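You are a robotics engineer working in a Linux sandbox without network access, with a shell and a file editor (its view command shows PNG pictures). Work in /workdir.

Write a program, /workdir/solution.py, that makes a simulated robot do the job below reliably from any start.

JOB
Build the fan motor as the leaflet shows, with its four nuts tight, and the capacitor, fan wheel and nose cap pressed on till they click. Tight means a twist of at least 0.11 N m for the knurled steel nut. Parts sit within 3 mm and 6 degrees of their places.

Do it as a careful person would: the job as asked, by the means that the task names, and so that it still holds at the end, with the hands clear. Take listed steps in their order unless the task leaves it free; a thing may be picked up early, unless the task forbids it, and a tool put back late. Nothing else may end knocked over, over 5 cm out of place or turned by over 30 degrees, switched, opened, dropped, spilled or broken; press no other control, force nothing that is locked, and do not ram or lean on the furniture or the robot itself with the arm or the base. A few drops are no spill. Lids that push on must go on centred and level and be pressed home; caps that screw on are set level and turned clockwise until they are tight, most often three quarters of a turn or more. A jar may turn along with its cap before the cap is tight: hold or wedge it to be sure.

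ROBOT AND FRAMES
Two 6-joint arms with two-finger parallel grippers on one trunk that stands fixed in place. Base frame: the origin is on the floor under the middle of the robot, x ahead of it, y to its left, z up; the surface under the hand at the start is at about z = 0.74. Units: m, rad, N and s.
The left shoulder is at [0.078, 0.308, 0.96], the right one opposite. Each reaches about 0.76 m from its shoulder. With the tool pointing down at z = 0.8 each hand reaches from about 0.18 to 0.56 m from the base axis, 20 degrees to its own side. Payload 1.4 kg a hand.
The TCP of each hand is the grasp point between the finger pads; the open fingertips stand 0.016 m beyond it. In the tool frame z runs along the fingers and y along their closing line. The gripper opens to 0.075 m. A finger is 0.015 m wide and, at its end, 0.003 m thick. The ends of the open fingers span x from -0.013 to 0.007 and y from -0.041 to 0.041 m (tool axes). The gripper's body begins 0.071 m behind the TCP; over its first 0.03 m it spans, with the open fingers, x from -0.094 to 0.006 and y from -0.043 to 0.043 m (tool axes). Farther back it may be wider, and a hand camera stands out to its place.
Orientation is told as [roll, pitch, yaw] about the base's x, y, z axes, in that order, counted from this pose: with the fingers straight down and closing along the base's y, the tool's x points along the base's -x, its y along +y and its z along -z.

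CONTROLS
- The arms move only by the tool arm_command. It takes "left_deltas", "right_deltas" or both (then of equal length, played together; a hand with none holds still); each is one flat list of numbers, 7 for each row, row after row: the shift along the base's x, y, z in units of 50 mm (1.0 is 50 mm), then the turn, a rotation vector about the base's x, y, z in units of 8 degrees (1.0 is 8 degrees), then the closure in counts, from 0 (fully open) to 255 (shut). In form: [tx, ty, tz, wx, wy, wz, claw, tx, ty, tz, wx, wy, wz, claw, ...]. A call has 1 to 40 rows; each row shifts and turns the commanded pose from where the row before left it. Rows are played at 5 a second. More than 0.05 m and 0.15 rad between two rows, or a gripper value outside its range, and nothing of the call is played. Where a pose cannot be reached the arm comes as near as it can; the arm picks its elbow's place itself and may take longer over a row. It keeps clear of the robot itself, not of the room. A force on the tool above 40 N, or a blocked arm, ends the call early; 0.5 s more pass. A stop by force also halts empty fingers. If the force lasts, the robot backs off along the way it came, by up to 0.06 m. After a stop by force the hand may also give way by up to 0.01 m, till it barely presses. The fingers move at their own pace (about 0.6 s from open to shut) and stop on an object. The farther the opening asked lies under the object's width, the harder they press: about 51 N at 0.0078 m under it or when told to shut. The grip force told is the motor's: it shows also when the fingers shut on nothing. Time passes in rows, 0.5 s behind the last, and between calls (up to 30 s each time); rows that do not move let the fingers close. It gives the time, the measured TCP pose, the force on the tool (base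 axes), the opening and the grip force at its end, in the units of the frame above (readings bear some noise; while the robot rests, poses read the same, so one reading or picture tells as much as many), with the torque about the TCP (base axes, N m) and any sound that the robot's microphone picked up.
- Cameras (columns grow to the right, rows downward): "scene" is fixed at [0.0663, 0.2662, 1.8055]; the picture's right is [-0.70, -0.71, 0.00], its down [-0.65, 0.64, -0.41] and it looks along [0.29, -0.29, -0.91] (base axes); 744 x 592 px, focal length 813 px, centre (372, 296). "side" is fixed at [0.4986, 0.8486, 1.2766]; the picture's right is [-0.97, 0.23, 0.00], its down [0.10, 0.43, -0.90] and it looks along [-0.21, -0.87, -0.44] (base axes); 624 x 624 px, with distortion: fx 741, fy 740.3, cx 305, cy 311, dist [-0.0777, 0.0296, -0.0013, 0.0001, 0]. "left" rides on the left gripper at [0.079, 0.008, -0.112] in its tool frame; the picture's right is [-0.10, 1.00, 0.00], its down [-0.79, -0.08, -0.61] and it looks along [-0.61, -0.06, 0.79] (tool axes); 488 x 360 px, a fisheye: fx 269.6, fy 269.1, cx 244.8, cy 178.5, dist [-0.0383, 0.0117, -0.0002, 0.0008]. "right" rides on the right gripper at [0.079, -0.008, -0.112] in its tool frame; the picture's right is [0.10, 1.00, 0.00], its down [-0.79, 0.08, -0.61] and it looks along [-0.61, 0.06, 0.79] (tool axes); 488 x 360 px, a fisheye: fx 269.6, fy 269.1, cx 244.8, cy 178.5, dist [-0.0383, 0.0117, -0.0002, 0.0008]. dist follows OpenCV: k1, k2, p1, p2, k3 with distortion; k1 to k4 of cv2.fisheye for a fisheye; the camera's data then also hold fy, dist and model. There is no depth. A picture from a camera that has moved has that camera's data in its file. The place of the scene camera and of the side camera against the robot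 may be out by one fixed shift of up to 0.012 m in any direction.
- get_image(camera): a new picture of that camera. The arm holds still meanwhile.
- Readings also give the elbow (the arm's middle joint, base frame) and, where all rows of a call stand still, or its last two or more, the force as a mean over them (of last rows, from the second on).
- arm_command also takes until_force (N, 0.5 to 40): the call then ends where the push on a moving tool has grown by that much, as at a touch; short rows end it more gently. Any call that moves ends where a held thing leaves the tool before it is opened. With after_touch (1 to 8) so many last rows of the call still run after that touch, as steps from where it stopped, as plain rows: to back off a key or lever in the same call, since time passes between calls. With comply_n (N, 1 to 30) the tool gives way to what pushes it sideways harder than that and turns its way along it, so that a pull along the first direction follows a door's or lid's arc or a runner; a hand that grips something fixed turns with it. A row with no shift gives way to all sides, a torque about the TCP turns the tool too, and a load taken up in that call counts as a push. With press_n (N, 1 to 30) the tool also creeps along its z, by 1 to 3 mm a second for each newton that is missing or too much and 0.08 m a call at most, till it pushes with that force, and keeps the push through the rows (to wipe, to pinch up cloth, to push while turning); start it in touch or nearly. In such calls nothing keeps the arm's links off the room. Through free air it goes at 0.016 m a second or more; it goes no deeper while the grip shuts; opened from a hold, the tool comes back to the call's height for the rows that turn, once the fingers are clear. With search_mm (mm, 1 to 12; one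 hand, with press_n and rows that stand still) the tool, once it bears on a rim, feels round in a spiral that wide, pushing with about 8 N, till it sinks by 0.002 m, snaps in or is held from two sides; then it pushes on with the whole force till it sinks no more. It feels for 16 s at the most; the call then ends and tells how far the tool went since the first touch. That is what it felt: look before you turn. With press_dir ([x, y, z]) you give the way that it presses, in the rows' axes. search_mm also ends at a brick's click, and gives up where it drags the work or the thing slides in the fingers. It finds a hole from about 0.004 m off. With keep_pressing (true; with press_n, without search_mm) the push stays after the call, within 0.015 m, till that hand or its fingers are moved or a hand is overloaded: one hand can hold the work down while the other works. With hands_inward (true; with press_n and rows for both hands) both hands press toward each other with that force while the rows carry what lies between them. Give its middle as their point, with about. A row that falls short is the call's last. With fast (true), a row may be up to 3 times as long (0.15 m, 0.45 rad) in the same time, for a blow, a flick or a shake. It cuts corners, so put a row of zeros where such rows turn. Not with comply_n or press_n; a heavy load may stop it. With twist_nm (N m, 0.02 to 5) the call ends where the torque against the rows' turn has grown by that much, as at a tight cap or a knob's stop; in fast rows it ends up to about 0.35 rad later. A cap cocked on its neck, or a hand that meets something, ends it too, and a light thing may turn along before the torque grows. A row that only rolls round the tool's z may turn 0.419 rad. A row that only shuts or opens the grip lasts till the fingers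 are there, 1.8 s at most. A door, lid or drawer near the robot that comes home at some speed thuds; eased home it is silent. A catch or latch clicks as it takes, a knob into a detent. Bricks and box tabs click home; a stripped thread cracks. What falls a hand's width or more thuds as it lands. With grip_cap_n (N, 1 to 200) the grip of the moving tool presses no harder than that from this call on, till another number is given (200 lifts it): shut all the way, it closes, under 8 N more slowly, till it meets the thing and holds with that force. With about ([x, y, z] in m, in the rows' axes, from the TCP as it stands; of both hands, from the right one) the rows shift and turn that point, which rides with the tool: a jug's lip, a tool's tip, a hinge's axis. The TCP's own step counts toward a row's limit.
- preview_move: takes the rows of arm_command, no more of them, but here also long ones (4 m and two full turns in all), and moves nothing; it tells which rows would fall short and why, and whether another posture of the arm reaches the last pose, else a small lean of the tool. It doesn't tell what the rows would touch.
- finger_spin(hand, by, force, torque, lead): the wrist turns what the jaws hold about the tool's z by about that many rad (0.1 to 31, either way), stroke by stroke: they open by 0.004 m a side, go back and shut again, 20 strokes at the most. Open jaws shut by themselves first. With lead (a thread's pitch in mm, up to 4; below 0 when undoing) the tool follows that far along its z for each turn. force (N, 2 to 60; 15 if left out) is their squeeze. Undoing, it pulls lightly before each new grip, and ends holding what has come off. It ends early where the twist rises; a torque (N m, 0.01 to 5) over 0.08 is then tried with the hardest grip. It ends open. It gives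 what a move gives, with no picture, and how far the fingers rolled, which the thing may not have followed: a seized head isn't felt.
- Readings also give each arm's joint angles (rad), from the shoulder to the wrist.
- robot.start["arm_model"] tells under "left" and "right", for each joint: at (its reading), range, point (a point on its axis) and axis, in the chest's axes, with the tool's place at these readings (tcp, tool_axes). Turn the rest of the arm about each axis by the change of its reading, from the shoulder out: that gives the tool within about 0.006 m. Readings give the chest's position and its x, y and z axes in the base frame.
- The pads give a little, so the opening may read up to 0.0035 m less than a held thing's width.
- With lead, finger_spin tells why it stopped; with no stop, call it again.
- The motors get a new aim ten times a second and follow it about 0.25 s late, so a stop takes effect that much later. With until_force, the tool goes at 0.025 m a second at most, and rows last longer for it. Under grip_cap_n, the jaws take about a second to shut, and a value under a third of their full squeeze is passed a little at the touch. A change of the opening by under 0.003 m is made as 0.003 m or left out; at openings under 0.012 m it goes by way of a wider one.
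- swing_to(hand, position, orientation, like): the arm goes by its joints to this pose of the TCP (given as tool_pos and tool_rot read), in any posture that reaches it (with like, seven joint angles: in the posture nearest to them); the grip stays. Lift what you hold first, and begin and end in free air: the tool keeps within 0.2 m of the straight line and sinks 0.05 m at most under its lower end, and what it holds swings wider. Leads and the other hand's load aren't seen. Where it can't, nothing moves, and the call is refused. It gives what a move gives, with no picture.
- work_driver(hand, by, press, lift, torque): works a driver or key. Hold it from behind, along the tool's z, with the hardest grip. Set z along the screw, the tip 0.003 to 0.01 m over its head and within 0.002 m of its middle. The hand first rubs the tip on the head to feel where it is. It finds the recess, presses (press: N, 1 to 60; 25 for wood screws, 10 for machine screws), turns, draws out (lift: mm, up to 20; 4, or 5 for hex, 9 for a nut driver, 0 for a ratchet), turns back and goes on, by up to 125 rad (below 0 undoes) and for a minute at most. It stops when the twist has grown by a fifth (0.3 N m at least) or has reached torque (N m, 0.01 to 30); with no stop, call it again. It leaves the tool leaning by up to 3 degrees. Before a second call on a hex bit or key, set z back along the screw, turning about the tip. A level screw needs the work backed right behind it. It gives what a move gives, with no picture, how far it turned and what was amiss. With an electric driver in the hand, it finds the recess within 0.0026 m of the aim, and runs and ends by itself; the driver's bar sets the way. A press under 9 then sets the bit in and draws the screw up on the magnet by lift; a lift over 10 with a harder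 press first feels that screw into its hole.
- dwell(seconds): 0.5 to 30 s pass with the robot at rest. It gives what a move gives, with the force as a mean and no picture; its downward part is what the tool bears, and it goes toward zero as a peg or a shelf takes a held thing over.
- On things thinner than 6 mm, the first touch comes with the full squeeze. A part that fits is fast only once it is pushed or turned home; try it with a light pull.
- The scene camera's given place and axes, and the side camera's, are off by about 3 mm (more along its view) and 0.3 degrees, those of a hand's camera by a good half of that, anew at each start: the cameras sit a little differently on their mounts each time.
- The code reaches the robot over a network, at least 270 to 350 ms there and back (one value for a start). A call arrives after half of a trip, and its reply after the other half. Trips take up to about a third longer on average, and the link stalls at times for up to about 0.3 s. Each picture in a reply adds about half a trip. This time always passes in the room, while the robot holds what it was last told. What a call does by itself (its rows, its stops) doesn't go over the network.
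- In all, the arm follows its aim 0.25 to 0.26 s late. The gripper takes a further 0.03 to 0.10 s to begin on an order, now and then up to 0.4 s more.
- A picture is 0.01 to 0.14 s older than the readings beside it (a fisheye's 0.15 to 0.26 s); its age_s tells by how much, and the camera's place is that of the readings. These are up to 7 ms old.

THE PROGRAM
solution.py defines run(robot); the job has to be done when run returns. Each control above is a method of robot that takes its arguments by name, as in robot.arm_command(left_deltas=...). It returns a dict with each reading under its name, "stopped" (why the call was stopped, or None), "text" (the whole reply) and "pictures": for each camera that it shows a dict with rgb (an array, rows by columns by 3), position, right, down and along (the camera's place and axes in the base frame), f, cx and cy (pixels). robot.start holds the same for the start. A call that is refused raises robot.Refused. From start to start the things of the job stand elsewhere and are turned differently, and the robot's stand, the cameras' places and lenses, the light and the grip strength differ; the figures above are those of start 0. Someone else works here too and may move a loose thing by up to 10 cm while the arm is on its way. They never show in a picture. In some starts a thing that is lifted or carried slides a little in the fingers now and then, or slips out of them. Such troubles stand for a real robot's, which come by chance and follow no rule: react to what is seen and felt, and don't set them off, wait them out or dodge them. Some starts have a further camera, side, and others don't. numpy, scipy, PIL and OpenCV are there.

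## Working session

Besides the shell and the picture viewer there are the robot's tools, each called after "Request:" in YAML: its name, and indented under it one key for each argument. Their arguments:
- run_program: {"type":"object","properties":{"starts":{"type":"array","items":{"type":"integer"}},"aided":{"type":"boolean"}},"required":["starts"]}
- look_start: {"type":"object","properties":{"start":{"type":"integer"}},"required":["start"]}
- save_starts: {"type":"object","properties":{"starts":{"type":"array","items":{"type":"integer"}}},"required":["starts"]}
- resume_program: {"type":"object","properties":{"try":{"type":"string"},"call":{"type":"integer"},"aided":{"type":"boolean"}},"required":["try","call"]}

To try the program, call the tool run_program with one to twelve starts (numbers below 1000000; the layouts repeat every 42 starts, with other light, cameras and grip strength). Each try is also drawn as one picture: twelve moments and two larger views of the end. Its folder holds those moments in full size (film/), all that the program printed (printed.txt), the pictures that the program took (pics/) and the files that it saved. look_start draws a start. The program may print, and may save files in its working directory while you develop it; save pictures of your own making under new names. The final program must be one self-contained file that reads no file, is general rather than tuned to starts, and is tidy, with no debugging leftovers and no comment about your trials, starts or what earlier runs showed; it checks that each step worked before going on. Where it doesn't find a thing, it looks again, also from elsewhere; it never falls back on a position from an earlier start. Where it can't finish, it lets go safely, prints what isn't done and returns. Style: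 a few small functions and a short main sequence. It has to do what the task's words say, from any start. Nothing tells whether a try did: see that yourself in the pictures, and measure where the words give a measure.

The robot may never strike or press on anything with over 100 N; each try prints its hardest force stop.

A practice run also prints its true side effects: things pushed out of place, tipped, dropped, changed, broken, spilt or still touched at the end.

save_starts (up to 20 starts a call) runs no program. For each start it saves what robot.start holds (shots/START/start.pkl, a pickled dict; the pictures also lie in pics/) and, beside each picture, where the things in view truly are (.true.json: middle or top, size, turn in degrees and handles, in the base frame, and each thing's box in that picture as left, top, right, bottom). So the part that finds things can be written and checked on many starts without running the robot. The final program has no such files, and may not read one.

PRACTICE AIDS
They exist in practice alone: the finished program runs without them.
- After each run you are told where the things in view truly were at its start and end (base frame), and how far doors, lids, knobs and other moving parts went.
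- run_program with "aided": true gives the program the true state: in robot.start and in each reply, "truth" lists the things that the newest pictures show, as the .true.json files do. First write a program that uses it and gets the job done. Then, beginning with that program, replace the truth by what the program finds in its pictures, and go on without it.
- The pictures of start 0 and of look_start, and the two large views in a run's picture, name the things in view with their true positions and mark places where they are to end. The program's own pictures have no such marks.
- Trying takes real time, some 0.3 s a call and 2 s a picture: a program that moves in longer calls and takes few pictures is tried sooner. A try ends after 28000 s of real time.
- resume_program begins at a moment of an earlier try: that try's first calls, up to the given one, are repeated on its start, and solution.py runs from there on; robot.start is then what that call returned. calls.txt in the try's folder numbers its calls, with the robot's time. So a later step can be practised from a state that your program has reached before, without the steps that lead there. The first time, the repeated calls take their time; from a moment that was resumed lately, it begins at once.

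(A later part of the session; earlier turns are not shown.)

```bash
cd /workdir && cat src/i_work.py
```

```text
# ---------------------------------------------------------------- taking and setting down

def refit(cell, view, part, doubt):
    """Corrects the pose of a part by a view; gives the fit."""
    fit = Fit([view], [part.body], doubt, part.middle, cell.bodies(but=part))
    log('  refit',part.kind.name,'q %.2f n %d'%(fit.quality,fit.count),six(fit.step))
    if fit.quality > 0.33:
        part.pose = fit.motion @ part.pose
    log_shot(cell,view,part,'%.2f'%fit.quality)
    return fit


def slack(arm, shift, slide):
    """The doubt about a part that may have shifted between the pads and slid down by so many mm."""
    axes, swing = np.kron(np.eye(2), arm.tool[:3, :3]), 3 * max(shift, slide)
    own = np.diag(np.square([shift * MM, 0.2 * MM, shift * MM, 0.3 * DEG, swing * DEG, 0.3 * DEG]))
    return axes @ own @ axes.T + spread(0, slide, 0, 0.6 * swing)


def centred(kind, hold, move):
    """The pose in the hand into which the shutting fingers force a part."""
    _, height, axis = next(grip for grip in kind.grips if grip[0] == move.width)
    across = unit(hold[1, :3] * (1, 1, 0)) if axis is None else move.hold[1, :3]
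    place = carry(hold, Z * height)
    return twist(np.r_[-Y * place[1], np.cross(hold[:3, :3] @ across, Y)], place) @ hold


def holds(arm):
    """Whether the part is still between the fingers."""
    return arm.part and arm.opening > min(width for width, _, _ in arm.part.kind.grips) - 4.5 * MM


def come_to(arm, goal, within):
    if not arm.settle(goal, within):
        raise Trouble("the arm does not get there")


def confirm(cell, view, part, doubt):
    """Makes sure that a part is where and how it was seen, as far as the view shows it."""
    kind, known, fit = part.kind, cell.bodies(but=part), refit(cell, view, part, doubt)
    if fit.count < 18:
        return
    if part in cell.loose():
        own = Part(kind, part.pose, fit)
        other = identify([view], kind, part.middle, known) if fit.quality < SURE else None
        log('  other',pose_txt(other) if other and other.fit else '','%.2f'%other.quality if other else '','own %.2f'%own.quality)
        if changed := other and other.quality > max(own.quality + 0.08, LIKELY + 0.05):
            part.pose = other.pose
        askew = abs(unit(view.eye - part.middle) @ part.pose[:3, 2]) < 0.7 + 0.18 * abs(part.pose[2, 2])
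        if kind is NUT and askew and turn_round([view], part, doubt, known, 0.02) or changed:
            part.home = None
            raise Trouble("the %s lies in another way" % kind.name)
    if fit.quality < 0.3:
        cell.duds.append(part.middle)
        raise Trouble("the %s is not where it was" % kind.name)


def take(cell, part, move):
    """Shuts a hand on a part that rests or that the other hand holds out."""
    arm, kind, giver = move.arm, part.kind, cell.other(move.arm)
    top = carry(part.pose, kind.corners)[:, 2].max()
    doubt = spread(3, 3, 2, 3) if giver.part else spread(2, 0.2, 1.5 if kind in (CAPACITOR, FAN) else 0.2, 4)
    grasp = part.pose @ inv(move.hold)
    cell.open_clear(arm, move.width + TO_TAKE)
    cell.travel(arm, arm.above(grasp, max(0.03, top + 0.03 - grasp[2, 3])))
    confirm(cell, cell.look(arm), part, doubt)
    come_to(arm, raised(part.pose @ inv(move.hold), 0.012), 1.2 * MM)
    refit(cell, cell.look(arm), part, 0.3 * doubt)
    come_to(arm, part.pose @ inv(move.hold), 1.2 * MM)
    hold = centred(kind, inv(arm.tool) @ part.pose, move)
    with suppress(Trouble):  # the robot may take a part that squashes for one that has left
        arm.go(opening=move.width - 0.5 * MM if kind is FELT else 0)
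    log('  gap %.1f force %.1f'%(arm.opening*1000,arm.feel('grip_force')))
    if not -4.5 * MM < arm.opening - move.width < 3 * MM or arm.feel("grip_force") < 1.5:
        cell.duds.append(part.middle)
        raise Trouble("the fingers missed the %s" % kind.name)
    arm.part, arm.hold, arm.clicked = part, hold, False
    if giver.part:
        giver.part = None
        with suppress(Trouble):  # the robot may stop it short of its other hand
            giver.go(giver.tool @ BACK_OFF, opening=giver.opening + TO_TAKE)
    view, part.pose = cell.look(arm), arm.tool @ hold
    refit(cell, view, part, slack(arm, 0.6, 0.3))
    arm.hold = inv(arm.tool) @ part.pose
    log('  hold off plan',six(gap_between(arm.hold,move.hold)))


def pick(cell, part, move):
    """Takes a part up."""
    arm = move.arm
    take(cell, part, move)
    part.home, low = part.pose, arm.tool
    arm.go(raised(low, 0.014))
    if arm.tool[2, 3] < low[2, 3] + 0.003 and part.kind is not CORE:  # the core's weight alone holds the arm down
        raise Trouble("the %s does not come up" % part.kind.name)
    arm.go(arm.above(low, 0.035))
    watch(cell, arm)


def hand_over(cell, planner, move):
    """Holds the part out and takes it with the other hand. Gives that hand's move."""
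    giver, part = move.arm, move.arm.part
    cell.travel(giver, holding(giver, move.goal))
    watch(cell, giver)
    beside = moved(inv(giver.hold), hand(giver.opening) + [(CAMERA, np.eye(4))])
    move = planner.to_seat(part.pose, arms=[cell.other(giver)], beside=beside)
    log_move(part,move)
    if move.arm is None:
        raise Trouble("the other hand cannot take the %s" % part.kind.name)
    take(cell, part, move)
    part.home = frame(planner.free_spots()[0]) @ frame(turn=rotvec(part.pose))
    return move


def watch(cell, arm):
    """Looks where the hand and the motor are, and whether the part has slid in the fingers."""
    part, view = arm.part, cell.look(arm)
    if not holds(arm):
        raise Trouble("the %s slipped from the fingers" % part.kind.name)
    if size(arm.tool[:2, 3]) < 0.1:
        cell.find_motor(view)
    part.pose, known, loose = arm.tool @ arm.hold, cell.bodies(but=part), slack(arm, 0.4, 2)
    firm, slid = (Fit([view], [part.body], doubt, part.middle, known, 100) for doubt in (slack(arm, 0.15, 0.15), loose))
    log('  watch firm %.2f n %d'%(firm.quality,firm.count),six(firm.step),'slid %.2f'%slid.quality,six(slid.step))
    fit = slid if slid.quality > max(0.4, 1.3 * firm.quality + 0.05) else firm
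    pose = fit.motion @ part.pose
    if fit.quality < 0.42 and fit.count > 15:
        axis, pivot = arm.tool[:3, 1], carry(arm.tool, PINCH)
        drops = np.arange(0, 0.005 + 0.3 * part.kind.height, 0.004)
        guesses = [(twist(np.r_[0, 0, 0, swing * axis], pivot) @ raised(part.pose, -drop), loose)
                   for swing in (0, -0.3, 0.3, -0.6, 0.6) for drop in drops]
        far = match([view], part.kind, guesses, known)
        log('  far %.2f'%far.quality,six(gap_between(far.pose,part.pose)) if far.quality else '')
        if far.quality > max(0.42, 1.35 * fit.quality):
            fit, pose = far.fit, far.pose
    if fit.quality > 0.33:
        part.pose, arm.hold = pose, inv(arm.tool) @ pose
    log_shot(cell,view,part,'%.2f %.2f'%(firm.quality,slid.quality))


def holding(arm, pose, height=0.0):
    """The tool pose that holds the part so high above a pose."""
    return raised(pose @ inv(arm.hold), height)


def height_over(arm, pose):
    return (arm.tool @ arm.hold - pose)[2, 3]


def let_go(arm):
    """Opens the fingers a little and draws the hand up."""
    if arm.part:
        arm.part.pose = arm.tool @ arm.hold
    arm.rest()
    arm.go(opening=arm.opening + TO_FREE + MM)
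    arm.part = None
    arm.go(arm.above(arm.tool, 0.03))


def set_down(cell, arm, pose):
    """Sets the held part down in a free place."""
    cell.travel(arm, arm.above(holding(arm, pose), 0.03))
    watch(cell, arm)
    arm.settle(holding(arm, pose, 0.008), 2 * MM)
    arm.go(holding(arm, pose, -MM), speed=0.02)
    let_go(arm)


# ---------------------------------------------------------------- putting parts in

PITCH = 0.75 * MM
NUDGES = np.array([(0, 0), (-1, 0), (1, 0), (0, 0), (0, 0.8), (0, -0.8), (-2, 0), (2, 0)]) * MM


def rub(arm, centre, radii, force=0):
    """Circles round a tool pose, so that the part finds its hole."""
    circles = [frame(radius * COMPASS[k % 8]) @ centre for radius in radii for k in range(9)]
    arm.go(centre, *circles, centre, force=force)


def sink(arm, pose, height):
    """Lowers the held part to a height above a pose; tells whether it got there."""
    goal = holding(arm, pose, height)
    arm.go(goal, speed=0.015)
    log('  sink to %.1f'%(height*1000),six(gap_between(arm.tool@arm.hold,pose)),arm.feel('force'))
    for lift, radii, force in (-0.002, (0.002, 0.003), 0), (0.001, (0.003, 0.005), 3):
        if height_over(arm, pose) > height + 0.003:
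            rub(arm, holding(arm, pose, height_over(arm, pose) + lift), radii, force)
            arm.go(goal, speed=0.015)
            log('  rubbed     ',six(gap_between(arm.tool@arm.hold,pose)),arm.feel('force'))
    lack = height_over(arm, pose) - height
    arm.learn(raised(goal, lack), 0.3)
    return lack < 0.003


def hover(cell, arm, seat, height, nudge):
    """Holds the part at a height over its seat, nudged along and across the line of sight. Gives the pose aimed at."""
    for _ in range(2):
        watch(cell, arm)
        across = unit(arm.tool[:3, 1] * (1, 1, 0))
        pose = frame(nudge @ [np.cross(across, Z), across]) @ cell.motor @ seat
        arm.settle(holding(arm, pose, height), 0.8 * MM, 2)
        if size((arm.tool @ arm.hold - pose)[:2, 3]) > 0.015:
            raise Trouble("the arm does not get over the seat")
    log('  hover',nudge*1000,six(gap_between(arm.tool@arm.hold,pose)))
    return pose


def press(arm, pose):
    """Pushes the held part down towards a pose, harder and harder, and eases off; tells whether it clicks."""
    goal, most = holding(arm, pose), 31 if arm.part.kind is FAN else 22
    for force in range(3, most + 12, 3):
        if arm.clicked or arm.feel("force")[2] > most or height_over(arm, pose) < -0.004 - force * 0.3 * MM:
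            break
        arm.go(goal, force=force)
        log('  press %.0f'%force,six(gap_between(arm.tool@arm.hold,pose)),arm.feel('force'),arm.clicked)
    arm.go(goal)
    log('  eased',six(gap_between(arm.tool@arm.hold,pose)),arm.feel('force'),arm.clicked)
    return arm.clicked


def lower(cell, arm, seat):
    """Lowers the held part into its seat in short steps. Where it catches, lifts it a little and tries again."""
    kind = arm.part.kind
    level = kind.depth
    for nudge in NUDGES:
        pose, sunk = hover(cell, arm, seat, level + 0.003, nudge), True
        height = min(level, height_over(arm, pose))
        while sunk and height > kind.drop:
            height = max(min(height + 0.001, height_over(arm, pose)) - 0.006, kind.drop)
            sunk = sink(arm, pose, height)
        if kind.clicks and height_over(arm, pose) < 0.008 and press(arm, pose):
            return
        if sunk and not kind.clicks:
            watch(cell, arm)
            if height_over(arm, pose) < kind.drop + 0.004 and size((arm.part.pose - pose)[:2, 3]) < 0.004:
                return
        astray = size((arm.tool @ arm.hold - pose)[:2, 3]) > 0.004
        level = kind.depth if astray else max(height_over(arm, pose) + 0.5 * MM, 0.006 * kind.clicks)
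        arm.go(raised(arm.tool, level + 0.01 - height_over(arm, pose)))
    raise Trouble("the %s does not go in" % kind.name)


def clings(arm):
    """Whether the held nut withstands a light tug upward and away from the motor's middle."""
    before = arm.tool
    arm.go(frame(0.008 * unit((before @ arm.hold)[:3, 3] * (1, 1, 0)) + 0.006 * Z) @ before, speed=0.025)
    log('  tug %.1f'%(size((arm.tool - before)[:2, 3])*1000),six(gap_between(arm.tool,before)),arm.feel('force'))
    if fast := size((arm.tool - before)[:2, 3]) < 0.0055:
        arm.go(before, speed=0.025)
    return fast


def start_nut(cell, arm, seat):
    """Sets the held nut on its stud and turns it into the thread."""
    for nudge in 1.5 * NUDGES - (1.2 * MM, 0):  # the leaning fingers creep forward as they press
        pose = hover(cell, arm, seat, NUT.depth + 0.002, nudge)
        down = [holding(arm, pose @ frame(turn=-Z * turn), 0.0025) for turn in (0, 0.4, 0.8)]
        arm.go(down[0], speed=0.015)
        log('  nut down  ',six(gap_between(arm.tool@arm.hold,pose)),arm.feel('force'))
        rub(arm, down[0], (0.002, 0.003))
        log('  nut rubbed',six(gap_between(arm.tool@arm.hold,pose)),arm.feel('force'))
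        arm.go(*down[1:])
        log('  nut turned',six(gap_between(arm.tool@arm.hold,pose)),arm.feel('force'))
        if clings(arm):
            return
        arm.go(raised(arm.tool, 0.01), raised(down[0], 0.014))
    raise Trouble("a nut does not go on its stud")


def check_seat(cell, arm, part):
    """Makes sure that a part is in its seat, or a nut on its stud; gives how far above the seat it is."""
    view, kind = cell.look(arm), part.kind
    cell.find_motor(view)
    fit, lift, caught = over_seat([view], kind, cell.motor @ part.seat, cell.bodies(but=part))
    part.pose = raised(cell.motor @ part.seat, lift)
    log('  seated q %.2f n %d lift %.1f'%(fit.quality,fit.count,lift*1000),six(fit.step))
    log_shot(cell,view,part,'seat %.2f'%fit.quality)
    if fit.quality < 0.1 and fit.count > 20 or caught and not kind.clicks:
        part.seat = None
        raise Trouble("the %s is not in its seat" % kind.name)
    return lift


def insert(cell, arm, goal):
    """Puts the held part into the motor."""
    part, kind, motor = arm.part, arm.part.kind, cell.motor
    part.bound = seat = raised(inv(motor) @ goal, -kind.drop)
    cell.travel(arm, holding(arm, motor @ seat, max(kind.depth + 0.012, 0.075 - seat[2, 3])))
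    if height_over(arm, motor @ seat) > kind.depth + 0.02:
        watch(cell, arm)
        arm.go(holding(arm, cell.motor @ seat, kind.depth + 0.012), speed=0.04)
    try:
        (start_nut if kind is NUT else lower)(cell, arm, seat)
    except Trouble:
        inside = holds(arm) and height_over(arm, cell.motor @ seat) < min(kind.depth, 0.01)
        if inside and (cell.motor - motor)[2, 3] > 0.005:  # the part sits so fast that the motor has come up with it
            cell.motor = motor
            for height in 0.002, -0.002:
                sink(arm, motor @ seat, height)
        elif not (kind.clicks and arm.clicked):
            raise
    part.seat = seat
    let_go(arm)
    check_seat(cell, arm, part)


def tighten(cell, nut):
    """Turns a nut down in strokes till it has twice taken well over the torque that counts as tight."""
    arm, arc = widest_arc(cell, nut)
    width, firm = NUT.grips[0][0], 0
    log('  arc',len(arc),tool_txt(arm,arc[0]),tool_txt(arm,arc[-1]))
    cell.open_clear(arm, width + TO_FREE + MM)
    cell.travel(arm, raised(arc[0], 0.03))
    cell.look(arm)
    come_to(arm, raised(arc[0], 0.018), MM)
    for stroke in range(int(9 * ROUND / (len(arc) - 1))):
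        if stroke % 3 == 0:
            lift = check_seat(cell, arm, nut)
            come_to(arm, raised(arc[0], lift), 1.5 * MM)
        if stroke == 0:
            arm.go(opening=0)
            if arm.opening < width - 4.5 * MM:
                nut.seat = None
                raise Trouble("a nut came off its stud")
        lift -= PITCH * (len(arc) - 1) / ROUND
        pieces = np.array_split(raised(arc[1:], max(lift, 0) - 0.7 * MM), len(arc) // 2 if lift < MM else 1)
        for k, piece in enumerate(pieces):
            arm.go(*piece, opening=None if k else 0)
            if size((arm.tool - piece[-1])[:3, 3]) > 0.009:
                raise Trouble("the hand is pushed aside as it turns a nut")
            nut.twists.append(arm.feel("moment")[2])
            firm += lift < 1.8 * MM and nut.twists[-1] > min(np.median(nut.twists), 0.08) + 0.17
            log('  stroke',stroke,'lift %.2f'%(lift*1000),'Mz',nut.twists[-1],k,six(gap_between(arm.tool,piece[-1]))[:3],arm.feel('force'),'gap %.1f'%(arm.opening*1000),arm.reply.get('heard',''))
            if firm == 2:
                return let_go(arm)
        if arm.opening < width - 4.5 * MM:
            raise Trouble("the fingers slipped off a nut")
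        arm.go(*raised(arc[-2::-1], max(lift, 0)), opening=width + TO_FREE + MM)
    raise Trouble("a nut does not get tight")


# ---------------------------------------------------------------- the job

def clear_hands(cell):
    """After a mishap: puts what a hand holds back where it came from, and frees the hands."""
    for arm in cell.arms:
        arm.rest()
        if holds(arm) and arm.part.seat is None:
            arm.go(raised(arm.tool, 0.02 + arm.part.kind.depth * (size(arm.tool[:2, 3]) < 0.07)), speed=0.03)
            set_down(cell, arm, arm.part.home)
        elif arm.part or arm.feel("grip_force") > 1.5:
            let_go(arm)


def advance(cell, kind, seat):
    """Moves a part of this kind into its seat, or to a place from which that is easier."""
    part = cell.find(kind)
    planner, part.home = Planner(cell, part, seat), part.pose
    move = planner.next_move()
    log_move(part,move)
    if move.arm is None:
        cell.duds.append(part.middle)
        raise Trouble("no hand can take the %s to its place" % kind.name)
    cell.failed.append((move.arm, part.pose @ inv(move.hold)))
    pick(cell, part, move)
    cell.failed[-1] = move.arm, move.goal @ inv(move.hold)
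    if move.way == "hand":
        move = hand_over(cell, planner, move)
    (insert if move.way == "seat" else set_down)(cell, move.arm, move.goal)
    cell.failed.pop()


def install(cell, kind, seat):
    """Gets a part into its seat, by as many moves and tries as that takes."""
    troubled, cell.failed = False, []
    for _ in range(14):
        try:
            if troubled:
                clear_hands(cell)
            troubled = False
            for part in cell.loose():
                if part.home is not None:
                    cell.find_again(part)
            for part in cell.parts:
                if part.kind is kind and part.seat is not None and size((part.seat - seat)[:3, 3]) < MM:
                    return tighten(cell, part) if kind is NUT else None
            advance(cell, kind, seat)
        except Lost:
            raise
        except (Trouble, cell.robot.Refused) as trouble:
            print("trying again:", trouble)
            log_trouble(cell,trouble)
            troubled = True
    raise Trouble("the %s could not be put in" % kind.name)


def run(robot):
    cell, mishaps = Cell(robot), (Trouble, robot.Refused)
    steps = [(kind, seat) for kind in STEPS for seat in kind.seats]
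    try:
        cell.find_bench()
        while steps:
            install(cell, *steps[0])
            steps.pop(0)
    except mishaps as trouble:
        print("stopped:", trouble, "- not done:", ", ".join(kind.name for kind, _ in steps))
        with suppress(*mishaps):
            clear_hands(cell)
    for arm in cell.arms:
        with suppress(*mishaps):
            cell.park(arm)
```

```bash
cd /workdir && cat runs/040_start724790/log.txt | cut -c1-220 | sed -n '150,330p' | grep -v "cross ends"
```

```text
  hold off plan [-1.5, 0.0, -1.0, 0.1, -1.0, -0.1]
   look q 0.19 n 904 [-0.4, -0.2, -0.5, -0.1, 0.2, 0.2]
   look q 0.21 n 907 [-2.0, 2.0, 4.2, 0.5, 0.2, -0.6]
   look q 0.19 n 901 [1.6, 1.3, 0.5, 0.1, -0.1, 0.1]
   look q 0.23 n 924 [-0.5, -3.4, 2.5, 0.6, -0.4, 0.1]
  watch firm 0.57 n 53 [0.0, -0.0, 0.0, -0.1, -0.0, 0.1] slid 0.59 [0.0, 0.0, 0.0, -0.1, -0.8, 0.2]
  HEARD thud, thud call 70
   look q 0.23 n 1187 [1.1, 0.4, 0.4, -0.1, -0.1, -0.2]
   look q 0.31 n 1194 [9.2, 7.5, 1.3, -0.3, 1.5, 0.1]
   motor q 0.28 n 718 [0.6, 0.7, 0.0, -0.0, -0.0, 0.7] [-0.0, 0.2, -0.0, 0.0, 0.0, 0.0]
   motor far q 0.67 [0.9, 6.9, -1.6, -0.2, 1.1, 1.0]
TROUBLE the motor has moved call 71
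CHECKPOINT trouble71 call 71 t 188.3 real 450 cpu 71
   look q 0.42 n 934 [3.0, 4.9, 1.9, 0.2, -0.4, 0.2]
  watch firm 0.70 n 54 [0.0, -0.0, 0.1, -0.2, 0.0, 0.1] slid 0.70 [-0.1, 0.0, 0.2, -0.1, 0.4, 0.4]
   settle [-0.3, -0.3, -0.5] lead [-0.1  0.   0.2 -0.4  0.3 -0.1]
   look q 0.33 n 758 [2.4, 1.5, 1.3, 0.1, -0.7, 0.2]
   look q 0.37 n 782 [3.4, -3.9, -0.6, 0.1, -1.6, 1.3]
   look q 0.34 n 885 [1.2, 2.2, 0.2, -0.3, -0.3, 0.6]
   look q 0.47 n 870 [3.9, 3.1, -5.3, 0.1, -0.1, 0.7]
  again none q 0.63
   look q 0.42 n 332 [-0.7, 0.9, 0.9, 0.3, 0.1, 0.9]
   look q 0.45 n 371 [0.8, 3.1, -0.7, -0.2, -0.2, 0.7]
   look q 0.50 n 763 [2.3, 3.9, 0.3, 0.0, -0.3, 0.6]
   look q 0.42 n 730 [1.0, 0.1, 1.9, 0.2, -0.3, 0.5]
   look q 0.37 n 566 [2.6, -0.6, 0.8, 0.1, -0.6, 0.8]
   look q 0.54 n 554 [5.3, 4.4, -1.7, 0.1, -0.1, 1.0]
   look q 0.39 n 1014 [-0.6, 3.0, -0.3, -0.1, -0.1, 0.8]
   look q 0.41 n 1016 [-0.4, 4.6, -2.0, -0.7, -0.2, 0.4]
   look q 0.32 n 765 [0.5, 2.1, -0.5, 0.1, -0.3, 0.7]
   look q 0.45 n 740 [1.7, 6.6, -2.0, 0.8, 0.1, 0.5]
   look q 0.41 n 718 [1.0, 0.8, -0.6, -0.0, 0.2, 0.1]
   look q 0.40 n 205 [4.1, -0.1, 0.1, -0.4, -0.5, 0.7]
   look q 0.46 n 299 [1.0, -2.0, -0.6, -0.3, -0.3, 0.6]
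   look q 0.28 n 114 [4.1, 1.8, 0.7, -0.1, -0.7, 0.3]
   look q 0.90 n 98 [7.2, 13.1, -0.0, 0.8, -0.1, 0.9]
   look q 0.20 n 96 [4.9, 0.9, 0.2, -0.1, -0.6, 0.4]
   look q 0.91 n 77 [6.1, 9.5, 0.3, 0.5, -0.3, 1.0]
  ends nut 0.41 25.5 | 0.32 17.6 |
  ends nut 0.41 23.8 | 0.25 7.7 |
  found felt ring at [-10.0, 148.0, 10.0] tilt 1 yaw 0 q 0.61
  found core at [45.0, 262.0, 16.0] tilt 0 yaw 0 q 0.60
  found red collar at [47.0, 180.0, 6.0] tilt 0 yaw 0 q 0.60
  found bearing plate at [66.0, -140.0, 5.0] tilt 10 yaw 171 q 0.43
  found fan wheel at [29.0, -312.0, 12.0] tilt 7 yaw 0 q 0.44
  found sleeve at [-41.0, 197.0, 9.0] tilt 0 yaw 0 q 0.50
  found nut at [-149.0, 2.0, 8.0] tilt 90 yaw -100 q 0.40
  found nut at [-150.0, 107.0, 7.0] tilt 89 yaw -18 q 0.40
  found rotor at [-82.0, 230.0, 17.0] tilt 89 yaw -160 q 0.43
CHECKPOINT survey111 call 111 t 291.9 real 852 cpu 245
   look q 0.45 n 571 [0.4, 0.4, -0.4, 0.1, 0.2, 0.9]
   look q 0.47 n 486 [0.1, 4.3, -0.6, 0.1, -0.2, 0.6]
   look q 0.41 n 904 [1.9, 3.5, -0.0, -0.1, -0.0, 0.6]
   look q 0.53 n 551 [1.5, -1.2, -0.4, 0.0, 0.1, 0.6]
   look q 0.50 n 736 [4.9, 1.6, -0.1, 0.1, -0.5, 0.6]
   look q 0.47 n 917 [0.8, 5.7, -0.7, 0.2, -0.2, 0.7]
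   look q 0.43 n 954 [1.3, 3.8, 0.3, 0.4, -0.1, 0.4]
   look q 0.35 n 470 [1.2, 1.1, 0.5, 0.1, -0.1, 0.3]
   look q 0.49 n 456 [7.2, 1.7, -2.5, -0.2, 0.0, 1.0]
   look q 0.24 n 435 [0.6, 0.7, 0.1, 0.5, -0.2, -0.0]
   look q 0.55 n 410 [9.3, 5.9, -5.9, 0.5, -0.6, 0.8]
   look q 0.45 n 750 [3.1, 4.0, 0.9, -0.1, -0.2, 0.9]
   look q 0.31 n 391 [2.9, 2.1, 1.6, 0.1, -0.4, 0.4]
   look q 0.53 n 370 [8.8, 10.5, 3.0, -0.0, 0.6, 0.7]
   look q 0.40 n 433 [5.1, 3.3, 0.2, 0.2, -0.5, 0.8]
   look q 0.49 n 441 [8.7, 6.0, -2.6, -0.4, -0.0, 0.8]
  ends nut 0.39 26.4 | 0.35 19.1 |
  ends nut 0.44 22.9 | 0.35 16.8 |
  found felt ring at [-9.0, 147.0, 9.0] tilt 2 yaw 0 q 0.72
  found core at [45.0, 261.0, 17.0] tilt 0 yaw 0 q 0.67
  found red collar at [47.0, 180.0, 6.0] tilt 0 yaw 0 q 0.68
  found sleeve at [-68.0, 358.0, 9.0] tilt 0 yaw 0 q 0.63
  found sleeve at [-41.0, 197.0, 9.0] tilt 0 yaw 0 q 0.63
  found sleeve at [-150.0, 109.0, 9.0] tilt 0 yaw 0 q 0.55
  found rotor at [-82.0, 230.0, 16.0] tilt 90 yaw -162 q 0.54
  found bearing plate at [63.0, -136.0, 10.0] tilt 14 yaw -11 q 0.56
  found sleeve at [-149.0, 4.0, 9.0] tilt 0 yaw 0 q 0.48
  found nut at [-103.0, -367.0, 7.0] tilt 90 yaw -107 q 0.44
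  found nut at [-31.0, -197.0, 8.0] tilt 89 yaw 165 q 0.39
  found nose cap at [-181.0, -428.0, -3.0] tilt 167 yaw -47 q 0.51
CHECKPOINT survey137 call 137 t 378.2 real 1354 cpu 381
   look q 0.44 n 255 [0.6, 0.5, -0.2, -0.0, -0.0, 0.5]
   look q 0.44 n 682 [0.1, 1.5, -0.6, 0.1, -0.0, 0.4]
   look q 0.46 n 633 [1.4, 1.8, -0.2, 0.0, -0.1, 0.4]
   look q 0.52 n 424 [0.9, 0.3, -0.1, -0.1, 0.1, 0.4]
   look q 0.47 n 731 [3.0, 0.4, -0.3, 0.1, -0.2, 0.6]
   look q 0.40 n 1002 [0.2, 1.9, 0.5, -0.0, -0.0, 0.5]
   look q 0.43 n 1005 [2.2, 2.1, -0.4, 0.0, 0.4, 0.6]
   look q 0.41 n 1009 [0.9, 3.0, -0.5, -0.2, -0.1, 0.6]
   look q 0.54 n 420 [2.4, 1.6, -2.3, 0.2, -0.1, 0.7]
   look q 0.45 n 665 [4.1, 1.4, 0.3, -0.2, -0.4, 0.6]
   look q 0.40 n 773 [1.2, 1.8, 0.6, -0.1, -0.1, 0.5]
   look q 0.47 n 767 [4.5, 4.4, -5.1, 0.2, -0.3, 0.9]
   look q 0.34 n 252 [1.2, -0.3, 0.7, -0.0, -0.2, -0.1]
   look q 0.49 n 235 [1.9, 7.6, 1.9, 0.5, -0.0, 0.5]
   look q 0.67 n 174 [4.1, 2.7, -0.6, 0.2, 0.0, 0.9]
  ends nut 0.39 22.2 | 0.30 15.2 |
  ends nut 0.34 14.6 | 0.33 15.9 |
  ends nut 0.44 21.8 | 0.43 21.7 |
  found felt ring at [-10.0, 147.0, 10.0] tilt 1 yaw 0 q 0.69
  found core at [45.0, 261.0, 16.0] tilt 0 yaw 0 q 0.64
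  found red collar at [48.0, 180.0, 6.0] tilt 0 yaw 0 q 0.69
  found sleeve at [-41.0, 197.0, 9.0] tilt 0 yaw 0 q 0.61
  found sleeve at [-150.0, 110.0, 9.0] tilt 0 yaw 0 q 0.61
  found sleeve at [-68.0, 358.0, 9.0] tilt 0 yaw 0 q 0.61
  found sleeve at [-149.0, 4.0, 9.0] tilt 0 yaw 0 q 0.56
  found bearing plate at [63.0, -137.0, 9.0] tilt 13 yaw 169 q 0.57
  found fan wheel at [31.0, -323.0, 10.0] tilt 7 yaw 118 q 0.48
  found nut at [-105.0, -368.0, 7.0] tilt 90 yaw -140 q 0.42
  found nut at [-238.0, -155.0, -3.0] tilt 89 yaw 7 q 0.42
  found nut at [-89.0, -232.0, 8.0] tilt 89 yaw -107 q 0.39
  found rotor at [-82.0, 230.0, 16.0] tilt 89 yaw -164 q 0.51
  found nose cap at [-175.0, -431.0, 2.0] tilt 0 yaw 0 q 0.51
CHECKPOINT survey163 call 163 t 464.9 real 1734 cpu 558
   look q 0.44 n 330 [-0.4, 1.7, 0.3, 0.3, 0.0, 0.3]
   look q 0.47 n 368 [0.4, 1.3, -0.0, -0.3, -0.0, 0.1]
   look q 0.50 n 747 [0.9, 1.1, 0.0, -0.1, -0.1, 0.2]
   look q 0.48 n 724 [3.3, -1.7, -0.5, -0.2, -0.2, 0.3]
   look q 0.46 n 580 [2.4, -0.8, 0.1, 0.1, -0.3, 0.6]
   look q 0.38 n 1028 [0.4, 0.1, -0.0, -0.1, -0.1, 0.3]
   look q 0.39 n 1024 [1.1, -0.3, 0.2, 0.1, 0.1, 0.4]
   look q 0.44 n 772 [-0.1, 1.8, -1.4, 0.5, 0.0, 0.1]
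   look q 0.49 n 714 [2.5, -0.3, -0.6, -0.3, -0.2, 0.1]
   look q 0.42 n 220 [0.8, -0.0, 0.7, -0.1, -0.3, 0.2]
```

```bash
cd /workdir && grep -n "=====" runs/040_start713005/log.txt; sed -n '/===== 03core/,$p' runs/040_start713005/log.txt | grep -v "cross ends" | cut -c1-220 | head -130
```

```text
51:===== 00bush
139:===== 01capacitor
258:===== 02ring
297:===== 03core
365:===== 04rotor
===== 03core
MOVE mat 14.2 core at [46.0, 241.0, 18.0] tilt 0 yaw -34 left head 55 lean 30 q [-0.3, 1.2, -0.9, 1.1, 0.5, -1.3] -> left head -59 lean 30 q [-0.9, 1.1, -0.6, 0.6, -0.1, 0.1] core at [-150.0, -120.0, 18.0] tilt 0 yaw -15
   look q 0.73 n 247 [0.0, 0.4, -0.8, 0.1, 0.2, -0.2]
  refit core q 0.75 n 335 [0.7, 1.3, 0.2, 0.0, -0.1, 0.3]
  other   own 0.73
   settle [-0.8, -0.7, -1.0] lead [-0.   0.4 -0.6  0.2  0.5 -0.2]
   look q 0.71 n 242 [0.3, 0.7, 0.5, 0.0, 0.0, -0.1]
  refit core q 0.75 n 336 [0.2, -0.2, 0.1, 0.0, -0.0, 0.1]
   settle [0.0, 0.5, -0.3] lead [-0.   0.3 -0.1 -0.2  0.4  0.1]
  gap 57.8 force 51.9
   look q 0.71 n 222 [-0.7, 0.5, -1.2, -0.2, 0.1, -0.2]
  refit core q 0.75 n 329 [-0.8, -1.3, -0.3, -0.4, 0.1, -0.3]
  hold off plan [1.4, -0.1, -0.0, 0.2, 0.5, 0.2]
   look q 0.72 n 221 [1.0, -0.1, 2.3, -0.0, -0.4, -0.1]
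  watch firm 0.74 n 327 [0.0, -0.1, -0.0, -0.1, -0.0, -0.0] slid 0.75 [-0.1, -0.2, 0.0, -0.2, 0.0, -0.1]
   look q 0.66 n 536 [2.5, 0.2, 1.3, -0.3, -0.0, 0.4]
  watch firm 0.76 n 328 [0.0, 0.0, -0.0, 0.0, -0.0, 0.0] slid 0.76 [0.0, 0.0, -0.1, 0.0, -0.0, 0.1]
   settle [1.3, -1.5, 0.8] lead [-0.  -0.1 -0.5 -2.1 -0.2 -0.1]
   look q 0.65 n 617 [-0.0, -0.5, -0.3, -0.0, 0.0, 0.1]
   look q 0.64 n 828 [0.1, 0.0, 0.0, 0.0, 0.1, -0.0]
  again core at [-150.0, -118.0, 17.0] tilt 0 yaw 30 q 0.72
MOVE seat 5.7 core at [-150.0, -118.0, 17.0] tilt 0 yaw 30 right head -59 lean -30 q [0.0, 0.9, -0.1, 1.1, 0.5, 1.0] -> right head -89 lean -29 q [0.2, 1.2, -0.7, 1.1, 0.5, 1.8] 
   look q 0.58 n 773 [2.0, 0.9, 0.0, 0.4, -0.2, -0.0]
  refit core q 0.64 n 321 [0.7, 0.2, 0.0, -0.0, -0.1, 0.1]
  other   own 0.62
   settle [0.8, 0.6, 0.9] lead [-0.1  0.1  0.1 -0.3  0.3 -0. ]
   look q 0.58 n 701 [0.4, -0.5, -0.8, 0.1, -0.2, -0.1]
  refit core q 0.59 n 369 [-0.2, 0.0, 0.0, -0.0, -0.0, -0.1]
   settle [-0.9, 0.0, -0.6] lead [-0.1  0.   0.2 -0.4  0.3 -0. ]
  gap 57.8 force 51.7
   look q 0.57 n 693 [0.4, -0.0, -0.6, -0.0, -0.3, 0.0]
  refit core q 0.58 n 394 [0.5, -0.7, 0.4, -0.4, -0.3, 0.0]
  hold off plan [-0.6, 0.0, -0.1, -0.0, -0.6, -0.0]
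   look q 0.60 n 792 [0.1, 0.4, 0.9, 0.1, -0.0, -0.1]
  watch firm 0.54 n 394 [0.0, -0.1, 0.0, -0.1, -0.1, -0.0] slid 0.55 [0.1, -0.2, 0.3, -0.9, -0.5, -0.2]
   look q 0.51 n 377 [2.8, 2.3, 1.3, 0.1, -0.9, 0.1]
   motor q 0.65 n 70 [0.0, 0.0, -0.0, 0.0, 0.0, -0.1] [0.4, -0.1, 0.0, -0.0, 0.0, 0.2]
  watch firm 0.56 n 379 [0.0, 0.0, 0.2, -0.2, 0.1, 0.4] slid 0.58 [0.0, -0.1, 0.9, -0.9, 0.1, 0.8]
   settle [0.8, 0.9, 1.9] lead [ 0.  -0.1  0.2 -1.4  1.6  0. ]
   look q 0.47 n 376 [3.0, 0.1, 1.2, 0.3, -0.1, -0.3]
   motor q 0.47 n 64 [-0.0, 0.2, -0.0, 0.0, 0.0, -0.0] [0.4, -0.0, 0.0, -0.0, 0.0, 0.1]
  watch firm 0.57 n 379 [-0.0, 0.0, 0.1, -0.1, 0.0, -0.0] slid 0.59 [-0.0, 0.1, 0.6, 0.3, 0.1, 0.2]
   settle [0.8, 0.8, 1.9] lead [-0.  -0.6  0.6 -1.7  2.   0.1]
  hover [0. 0.] [-0.9, -0.9, 47.1, -0.2, 0.2, 0.1]
  sink to 41.0 [-1.4, 0.6, 46.6, 0.6, 0.2, 0.0] [ 7.5 -1.2  3.8]
  rubbed      [0.6, 2.2, 46.9, 0.7, -0.1, -0.1] [4.2 0.4 3. ]
  rubbed      [3.9, -0.8, 40.6, -0.2, -1.1, -0.3] [ 8.   1.8 -5. ]
  sink to 34.6 [3.3, -0.0, 34.4, -0.2, -0.9, -0.3] [-11.2  -1.7  -3.4]
  sink to 28.4 [2.8, 0.2, 29.2, -0.3, -0.7, -0.2] [-4.1 -1.9 -3.2]
  sink to 23.2 [2.9, 0.0, 24.6, -0.2, -0.9, -0.3] [-2.   0.4 -3.3]
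  sink to 18.2 [3.1, -0.3, 17.9, -0.3, -0.6, -0.1] [-2.2 -0.4 -3.1]
  sink to 11.9 [2.8, -0.7, 12.9, -0.2, -0.8, -0.2] [-1.1  0.7 -2.9]
  sink to 6.9 [2.7, -0.3, 6.1, -0.3, -0.4, 0.0] [ 1.3  0.5 -2.8]
  sink to 1.0 [2.7, -0.7, 0.2, -0.2, -0.9, -0.1] [ 2.   0.3 -3.8]
   look q 0.52 n 551 [2.7, -0.3, -0.3, -0.1, 0.2, 0.2]
   motor q 0.51 n 280 [0.4, -0.1, -0.0, 0.0, -0.0, 0.3] [0.4, 0.2, 0.0, -0.0, 0.0, 0.0]
  watch firm 0.66 n 356 [0.0, 0.1, 0.2, -0.0, -0.0, -0.0] slid 0.69 [0.1, 0.1, 0.7, 0.1, -0.0, -0.1]
   look q 0.57 n 1004 [0.8, -0.1, 0.0, 0.3, -0.1, -0.1]
   motor q 0.61 n 676 [0.1, 0.0, -0.0, 0.0, -0.0, -0.2] [0.8, 0.0, 0.0, -0.0, 0.0, 0.4]
  seated q 0.75 n 318 lift 0.7 [-0.1, -0.0, 0.7, 0.0, 0.1, -0.6]
CHECKPOINT 03core call 248 t 515.9 real 895 cpu 99
===== 04rotor
MOVE seat 2.1 rotor at [-123.0, 71.0, 34.0] tilt 0 yaw 0 right head 45 lean 30 q [0.7, 0.6, 0.0, 0.5, 0.1, -0.1] -> right head 30 lean 29 q [0.4, 0.9, -0.5, 0.8, 0.1, -0.1] 
   look q 0.29 n 897 [-1.4, 2.6, 1.6, 0.4, -0.1, 0.3]
   look q 0.29 n 910 [-1.5, 2.8, 2.4, 0.3, -0.0, 0.2]
  refit rotor q 0.22 n 161 [1.9, -3.6, -0.0, 0.0, -0.0, -0.2]
  other rotor at [-111.0, 76.0, 17.0] tilt 89 yaw -86 0.23 own 0.21
TROUBLE the rotor is not where it was call 251
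CHECKPOINT trouble251 call 251 t 525.7 real 930 cpu 104
  HEARD thud call 255
   look q 0.43 n 771 [0.3, -0.4, 0.4, 0.0, -0.1, -0.0]
   look q 0.44 n 668 [-0.3, -0.1, -0.2, -0.0, -0.0, -0.2]
  again none q 0.72
   look q 0.67 n 278 [-0.6, 0.8, 0.9, 0.0, -0.0, 0.1]
   look q 0.64 n 440 [-0.1, -0.1, -0.2, -0.1, 0.1, 0.0]
   look q 0.50 n 658 [-0.1, 0.0, -0.3, 0.1, -0.1, 0.0]
   look q 0.68 n 320 [0.1, -0.5, 0.5, -0.1, -0.2, -0.1]
   look q 0.46 n 656 [-0.2, -0.7, -0.2, -0.3, -0.0, 0.0]
   look q 0.38 n 989 [1.3, -0.3, 0.8, 0.0, -0.1, -0.1]
   look q 0.39 n 986 [2.2, 0.3, 1.6, -0.1, 0.2, -0.1]
   look q 0.37 n 967 [-0.5, 0.6, 0.5, 0.1, 0.1, 0.0]
   look q 0.37 n 964 [-0.5, 0.4, 0.8, 0.2, 0.1, 0.1]
   look q 0.40 n 722 [-1.4, -0.3, 0.2, -0.0, 0.2, -0.0]
   look q 0.46 n 459 [-0.8, -0.3, 0.1, -0.2, 0.1, 0.1]
   look q 0.47 n 625 [0.5, -0.2, 0.4, -0.1, -0.0, 0.1]
   look q 0.65 n 220 [-2.1, -0.5, 1.4, 0.1, 0.3, 0.3]
   look q 0.82 n 118 [-0.7, -2.2, 0.1, -0.2, 0.1, -0.4]
  ends nut 0.60 39.4 | 0.45 37.2 |
  ends nut 0.56 36.1 | 0.41 26.9 |
  ends nut 0.58 40.1 | 0.45 33.0 |
  found bearing plate at [61.0, -170.0, 11.0] tilt 0 yaw 0 q 0.54
  found fan wheel at [10.0, -310.0, 18.0] tilt 0 yaw 119 q 0.74
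  found red collar at [-98.0, 10.0, 7.0] tilt 0 yaw 0 q 0.53
  found sleeve at [41.0, 172.0, 9.0] tilt 0 yaw 0 q 0.62
  found sleeve at [-166.0, 123.0, 9.0] tilt 0 yaw 0 q 0.62
  found sleeve at [-103.0, 218.0, 9.0] tilt 0 yaw 0 q 0.61
  found sleeve at [-132.0, 371.0, 9.0] tilt 0 yaw 0 q 0.57
  found nut at [-203.0, -34.0, -3.0] tilt 0 yaw 0 q 0.61
  found nose cap at [-136.0, -284.0, 13.0] tilt 0 yaw 0 q 0.52
  found nut at [-53.0, -425.0, -3.0] tilt 0 yaw 0 q 0.58
  found nut at [-162.0, -423.0, -3.0] tilt 0 yaw 0 q 0.55
CHECKPOINT survey286 call 286 t 631.7 real 1472 cpu 253
   look q 0.55 n 390 [-0.9, -0.9, -0.1, 0.1, -0.0, -0.2]
   look q 0.68 n 382 [-0.6, -0.9, -0.5, 0.1, 0.1, -0.1]
   look q 0.40 n 929 [0.1, 0.5, 0.0, -0.0, -0.0, 0.0]
   look q 0.46 n 652 [0.0, -0.8, 0.2, -0.2, 0.1, 0.1]
   look q 0.35 n 854 [-1.7, 0.6, 0.1, 0.1, 0.2, 0.1]
   look q 0.34 n 844 [-2.0, 0.5, -0.4, 0.2, 0.2, 0.1]
   look q 0.37 n 1067 [0.2, 0.5, 0.3, 0.2, 0.0, 0.1]
   look q 0.38 n 1071 [0.4, 0.0, 0.2, 0.3, 0.0, 0.1]
   look q 0.39 n 939 [0.3, 0.8, 0.1, -0.0, -0.1, 0.1]
   look q 0.39 n 933 [0.6, 0.9, 0.3, -0.1, 0.0, 0.1]
   look q 0.49 n 420 [-1.1, 0.5, -0.5, 0.0, 0.1, 0.1]
   look q 0.48 n 401 [-0.2, -0.2, 0.7, -0.2, -0.0, 0.1]
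   look q 0.38 n 766 [-0.2, -1.2, 0.9, 0.2, -0.1, -0.3]
   look q 0.38 n 776 [-0.3, -1.3, 1.1, 0.3, -0.1, -0.3]
   look q 0.40 n 581 [-0.6, -2.0, 0.2, 0.3, -0.2, -0.1]
   look q 0.40 n 580 [0.1, -2.6, -0.2, 0.4, -0.1, -0.0]
   look q 0.42 n 482 [-0.6, -2.6, 0.5, 0.1, -0.1, -0.4]
  ends nut 0.66 29.6 | 0.41 17.6 |
  ends nut 0.54 37.3 | 0.42 31.8 |
  ends nut 0.56 41.2 | 0.38 31.2 |
  ends nut 0.59 45.3 | 0.40 31.5 |
  found bearing plate at [61.0, -170.0, 11.0] tilt 0 yaw 0 q 0.56
  found fan wheel at [10.0, -310.0, 18.0] tilt 0 yaw 0 q 0.69
  found red collar at [-97.0, 11.0, 7.0] tilt 0 yaw 0 q 0.61
  found sleeve at [41.0, 172.0, 9.0] tilt 0 yaw 0 q 0.62
  found sleeve at [-132.0, 372.0, 9.0] tilt 0 yaw 0 q 0.59
  found sleeve at [-103.0, 219.0, 9.0] tilt 0 yaw 0 q 0.58
  found sleeve at [-166.0, 123.0, 9.0] tilt 0 yaw 0 q 0.52
```

```bash
cd /workdir && sed -n '244,258p' runs/040_start713005/calls.txt | cut -c1-400; ls runs/040_start713005 runs/040_start713005/film; ls runs/040_start713005/pics | sed -n '1,5p'; cat tools.py | head -80
```

```text
244 511.4 s get_image
245 512.9 s swing_to
246 514.3 s arm_command
247 515.9 s arm_command
248 516.2 s get_image
249 519.9 s arm_command
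250 525.7 s arm_command
251 526.1 s get_image
252 529.9 s swing_to
253 531.0 s swing_to
254 532.0 s swing_to
255 533.5 s arm_command
256 535.0 s arm_command
257 541.2 s arm_command
258 547.3 s arm_command
runs/040_start713005:
calls.txt
ck_00bush.pkl
ck_01capacitor.pkl
ck_02ring.pkl
ck_03core.pkl
ck_fail.pkl
ck_survey28.pkl
ck_survey286.pkl
ck_survey312.pkl
ck_survey338.pkl
ck_survey364.pkl
ck_trouble251.pkl
film
film.png
log.txt
pics
poses.pkl
printed.txt
s_00bush.jpg
s_01capacitor.jpg
s_02ring.jpg
s_03core.jpg
s_04rotor.jpg
solution.py
views_213.pkl
views_261.pkl
views_28.pkl
views_286.pkl
views_312.pkl
views_338.pkl
views_364.pkl
views_77.pkl

runs/040_start713005/film:
00_0s.png
01_32s.png
02_92s.png
03_124s.png
04_162s.png
05_208s.png
06_277s.png
07_347s.png
08_429s.png
09_532s.png
10_751s.png
11_922s.png
000_left.json
000_left.png
000_right.json
000_right.png
000_scene.json
class R: start=None; Refused=Exception
def fake(s,found=True):
    cell=load(R,'runs/027_start0/ck_survey28.pkl'); d=bench_of(s)-bench_of(0)
    for a in cell.arms: a.stand=frame(-d)@a.stand; a.adopt(a.errors,a.doubt)
    nose=[p for p in cell.parts if p.kind is NOSE]; cell.parts=[]
    f=glob.glob(f'runs/027_start{s}/ck_survey2*.pkl')
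    if f and found: cell.parts=load(R,f[0]).parts; return cell
    if found and os.path.exists(f'v/found{s}.pkl'):
        cell.parts=[Part(KINDS[n],p) for n,p in pickle.load(open(f'v/found{s}.pkl','rb'))]; return cell
    late=[]
    for t in truth(s%42):
        k=[k for n,k in NAMES.items() if n in t['name']][0]; p=np.array(t['centre'])-bench_of(s); tilt,yaw=t['tilt'],t['yaw']
        if tilt>30: late.append((k,p,tilt,yaw,t))
        else: cell.parts.append(Part(k,true_pose(k,p,tilt,yaw,t)))
    rng=np.random.default_rng(s)
    for k,p,tilt,yaw,t in late:
        W=Obstacles(cell.bodies()[1:]); c=[true_pose(k,p,tilt,y,t) for y in rng.uniform(0,360,30)]
        if k is CAPACITOR and abs(tilt-90)>5: c=[true_pose(k,p,tilt,y,t) for y in (0,180)]; c=[max(c,key=lambda q:q[0,2]*np.sign(90-tilt))]
        if k is NUT: c=[true_pose(k,p,tilt,yaw,t)]
        cell.parts.append(Part(k,max(c,key=lambda q:min(W.gaps_to(Obstacles([(k.solids,np.eye(4))]),q).min(),.003))))
    W=Obstacles(cell.bodies()[1:]+[(BENCH[2:],np.eye(4))])
    while True:
        q=frame((rng.uniform(-.17,.09),rng.uniform(-.35,.35),0))
        if W.gaps_to(Obstacles([(NOSE.solids,np.eye(4))]),q).min()>.015: break
    cell.parts.append(Part(NOSE,q))
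    return cell
def true_pose(k,p,tilt,yaw,t):
    R_=frame(turn=Z*(yaw+90)*DEG)@frame(turn=X*tilt*DEG)
    if tilt>30: R_=frame(turn=Z*(yaw+LIE.get(k,0))*DEG)@frame(turn=X*tilt*DEG)
    lo,hi=k.corners[:,2].min(),k.corners[:,2].max()
    pose=frame(p)@R_@frame(-Z*(lo+hi)/2)
    if k in (FELT,PLATE): return frame(np.array(STANDS[k][0])*MM)
    return pose
LIE={CAPACITOR:-90}
import json
from PIL import Image
def pic(path):
    d=json.load(open(path+'.json')); d['rgb']=np.array(Image.open(path+'.png').convert('RGB')); return d
def kept(path):
    out=[]
    for lens,pose,rid in pickle.load(open(path,'rb')):
        lens=dict(lens); lens['rgb']=cv2.imdecode(lens['rgb'],1)
        out.append(View(lens,pose,[(s_,r) for (s_,_),r in zip(hand(.0752),rid)]))
    return out
def names(cell,part):
    out=[('bench%d'%k,[s],np.eye(4)) for k,s in enumerate(BENCH)]+[('motor',*b) for b in cell.built()]+[(p.kind.name,*p.body) for p in cell.loose() if p is not part]+[('trunk',TRUNK,cell.arms[0].base)]
    return [(n,Obstacles([(s,p)])) for n,s,p in out]
def why(cell,kind,at=None,lim=.004):
    part=min([p for p in cell.loose() if p.kind is kind],key=lambda p:size(p.middle[:2]*1000-at) if at else 0); print(pose_txt(part), 'x-axis z %.2f'%part.pose[2,0], 'low %.1f'%(carry(part.pose,kind.corners)[:,2].min()*1000))
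    picks,widths=grasps(kind,part.pose); N=names(cell,part); itself=Obstacles([part.body])
    for T,w in list(zip(picks,widths))[::1]:
        c=[round(float(strain(a,T)+strain(a,raised(T,.03))),1) for a in cell.arms]
        if min(c)==np.inf: continue
        H=swept_hand(w-MM,w+TO_TAKE); g=sorted((min(o.gaps_to(H,cell.arms[0].above(T,h)).min() for h in (0,.012,.025,.04,.06)),n) for n,o in N)[:3]
        if g[0][0]>-lim: print(tool_txt(cell.arms[int(np.argmin(c))],T).split(' q')[0],c,['%s %.1f'%(n,x*1000) for x,n in g if x<.005],'self %.1f'%(itself.gaps_to(swept_hand(w+TO_TAKE,w+TO_TAKE),T).min()*1000))
def judge(s,parts):
    T=true_parts(s); out=[]
    for kind in STEPS:
        P=[p for p in parts if p.kind is kind]; txt='-'*(len(kind.seats)-len(P))
        for part in P:
            c=carry(part.pose,Z*kind.height/2); d,tilt=min([(size(c-p),tl) for k,p,tl,_ in T if k is kind] or [(0,0)])
            e=np.arccos(np.clip(part.pose[2,2],-1,1))/DEG
            txt+=' %d'%(part.quality*100)+('(%.0fmm,%d/%d)'%(d*1000,e,tilt) if d>(.015 if kind is FAN else .0025) or abs(e-tilt)>8 else '')
        out.append(kind.name.split()[-1][:4]+':'+txt)
    return ' '.join(out)
import re
def first(pat): return sorted(glob.glob(pat),key=lambda x:int(re.findall(r'(\d+)\.pkl',x)[0]))[0]
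CASES=[('031',s) for s in (0,1,2,3,4,5,8,9,10,11,12,13)]+[('old',s) for s in SURVEYS]
def case(run,s):
    if run=='old': vs,arms=survey(s); foot=arms[0][0]
    else: vs=kept(first(f'runs/{run}_start{s}/views_*.pkl')); foot=load(R,first(f'runs/{run}_start{s}/ck_survey*.pkl')).arms[0].base
    return vs,[(BENCH,np.eye(4)),(BASE,np.eye(4)),(TRUNK,foot)]
def pic_of(run,s,call):
    d=f'runs/{run}_start{s}'; calls=[int(l.split()[0]) for l in open(d+'/calls.txt') if 'get_image' in l]
    fs=sorted([f[:-4] for f in glob.glob(d+'/pics/*.png') if not os.path.basename(f).startswith('000')],key=lambda f:int(os.path.basename(f).split('_')[0]))
    k=max(i for i,c in enumerate(calls) if c<=call); return fs[k]
def shots(run,s):
    out=[]
    with open(f'runs/{run}_start{s}/poses.pkl','rb') as f:
        while True:
```

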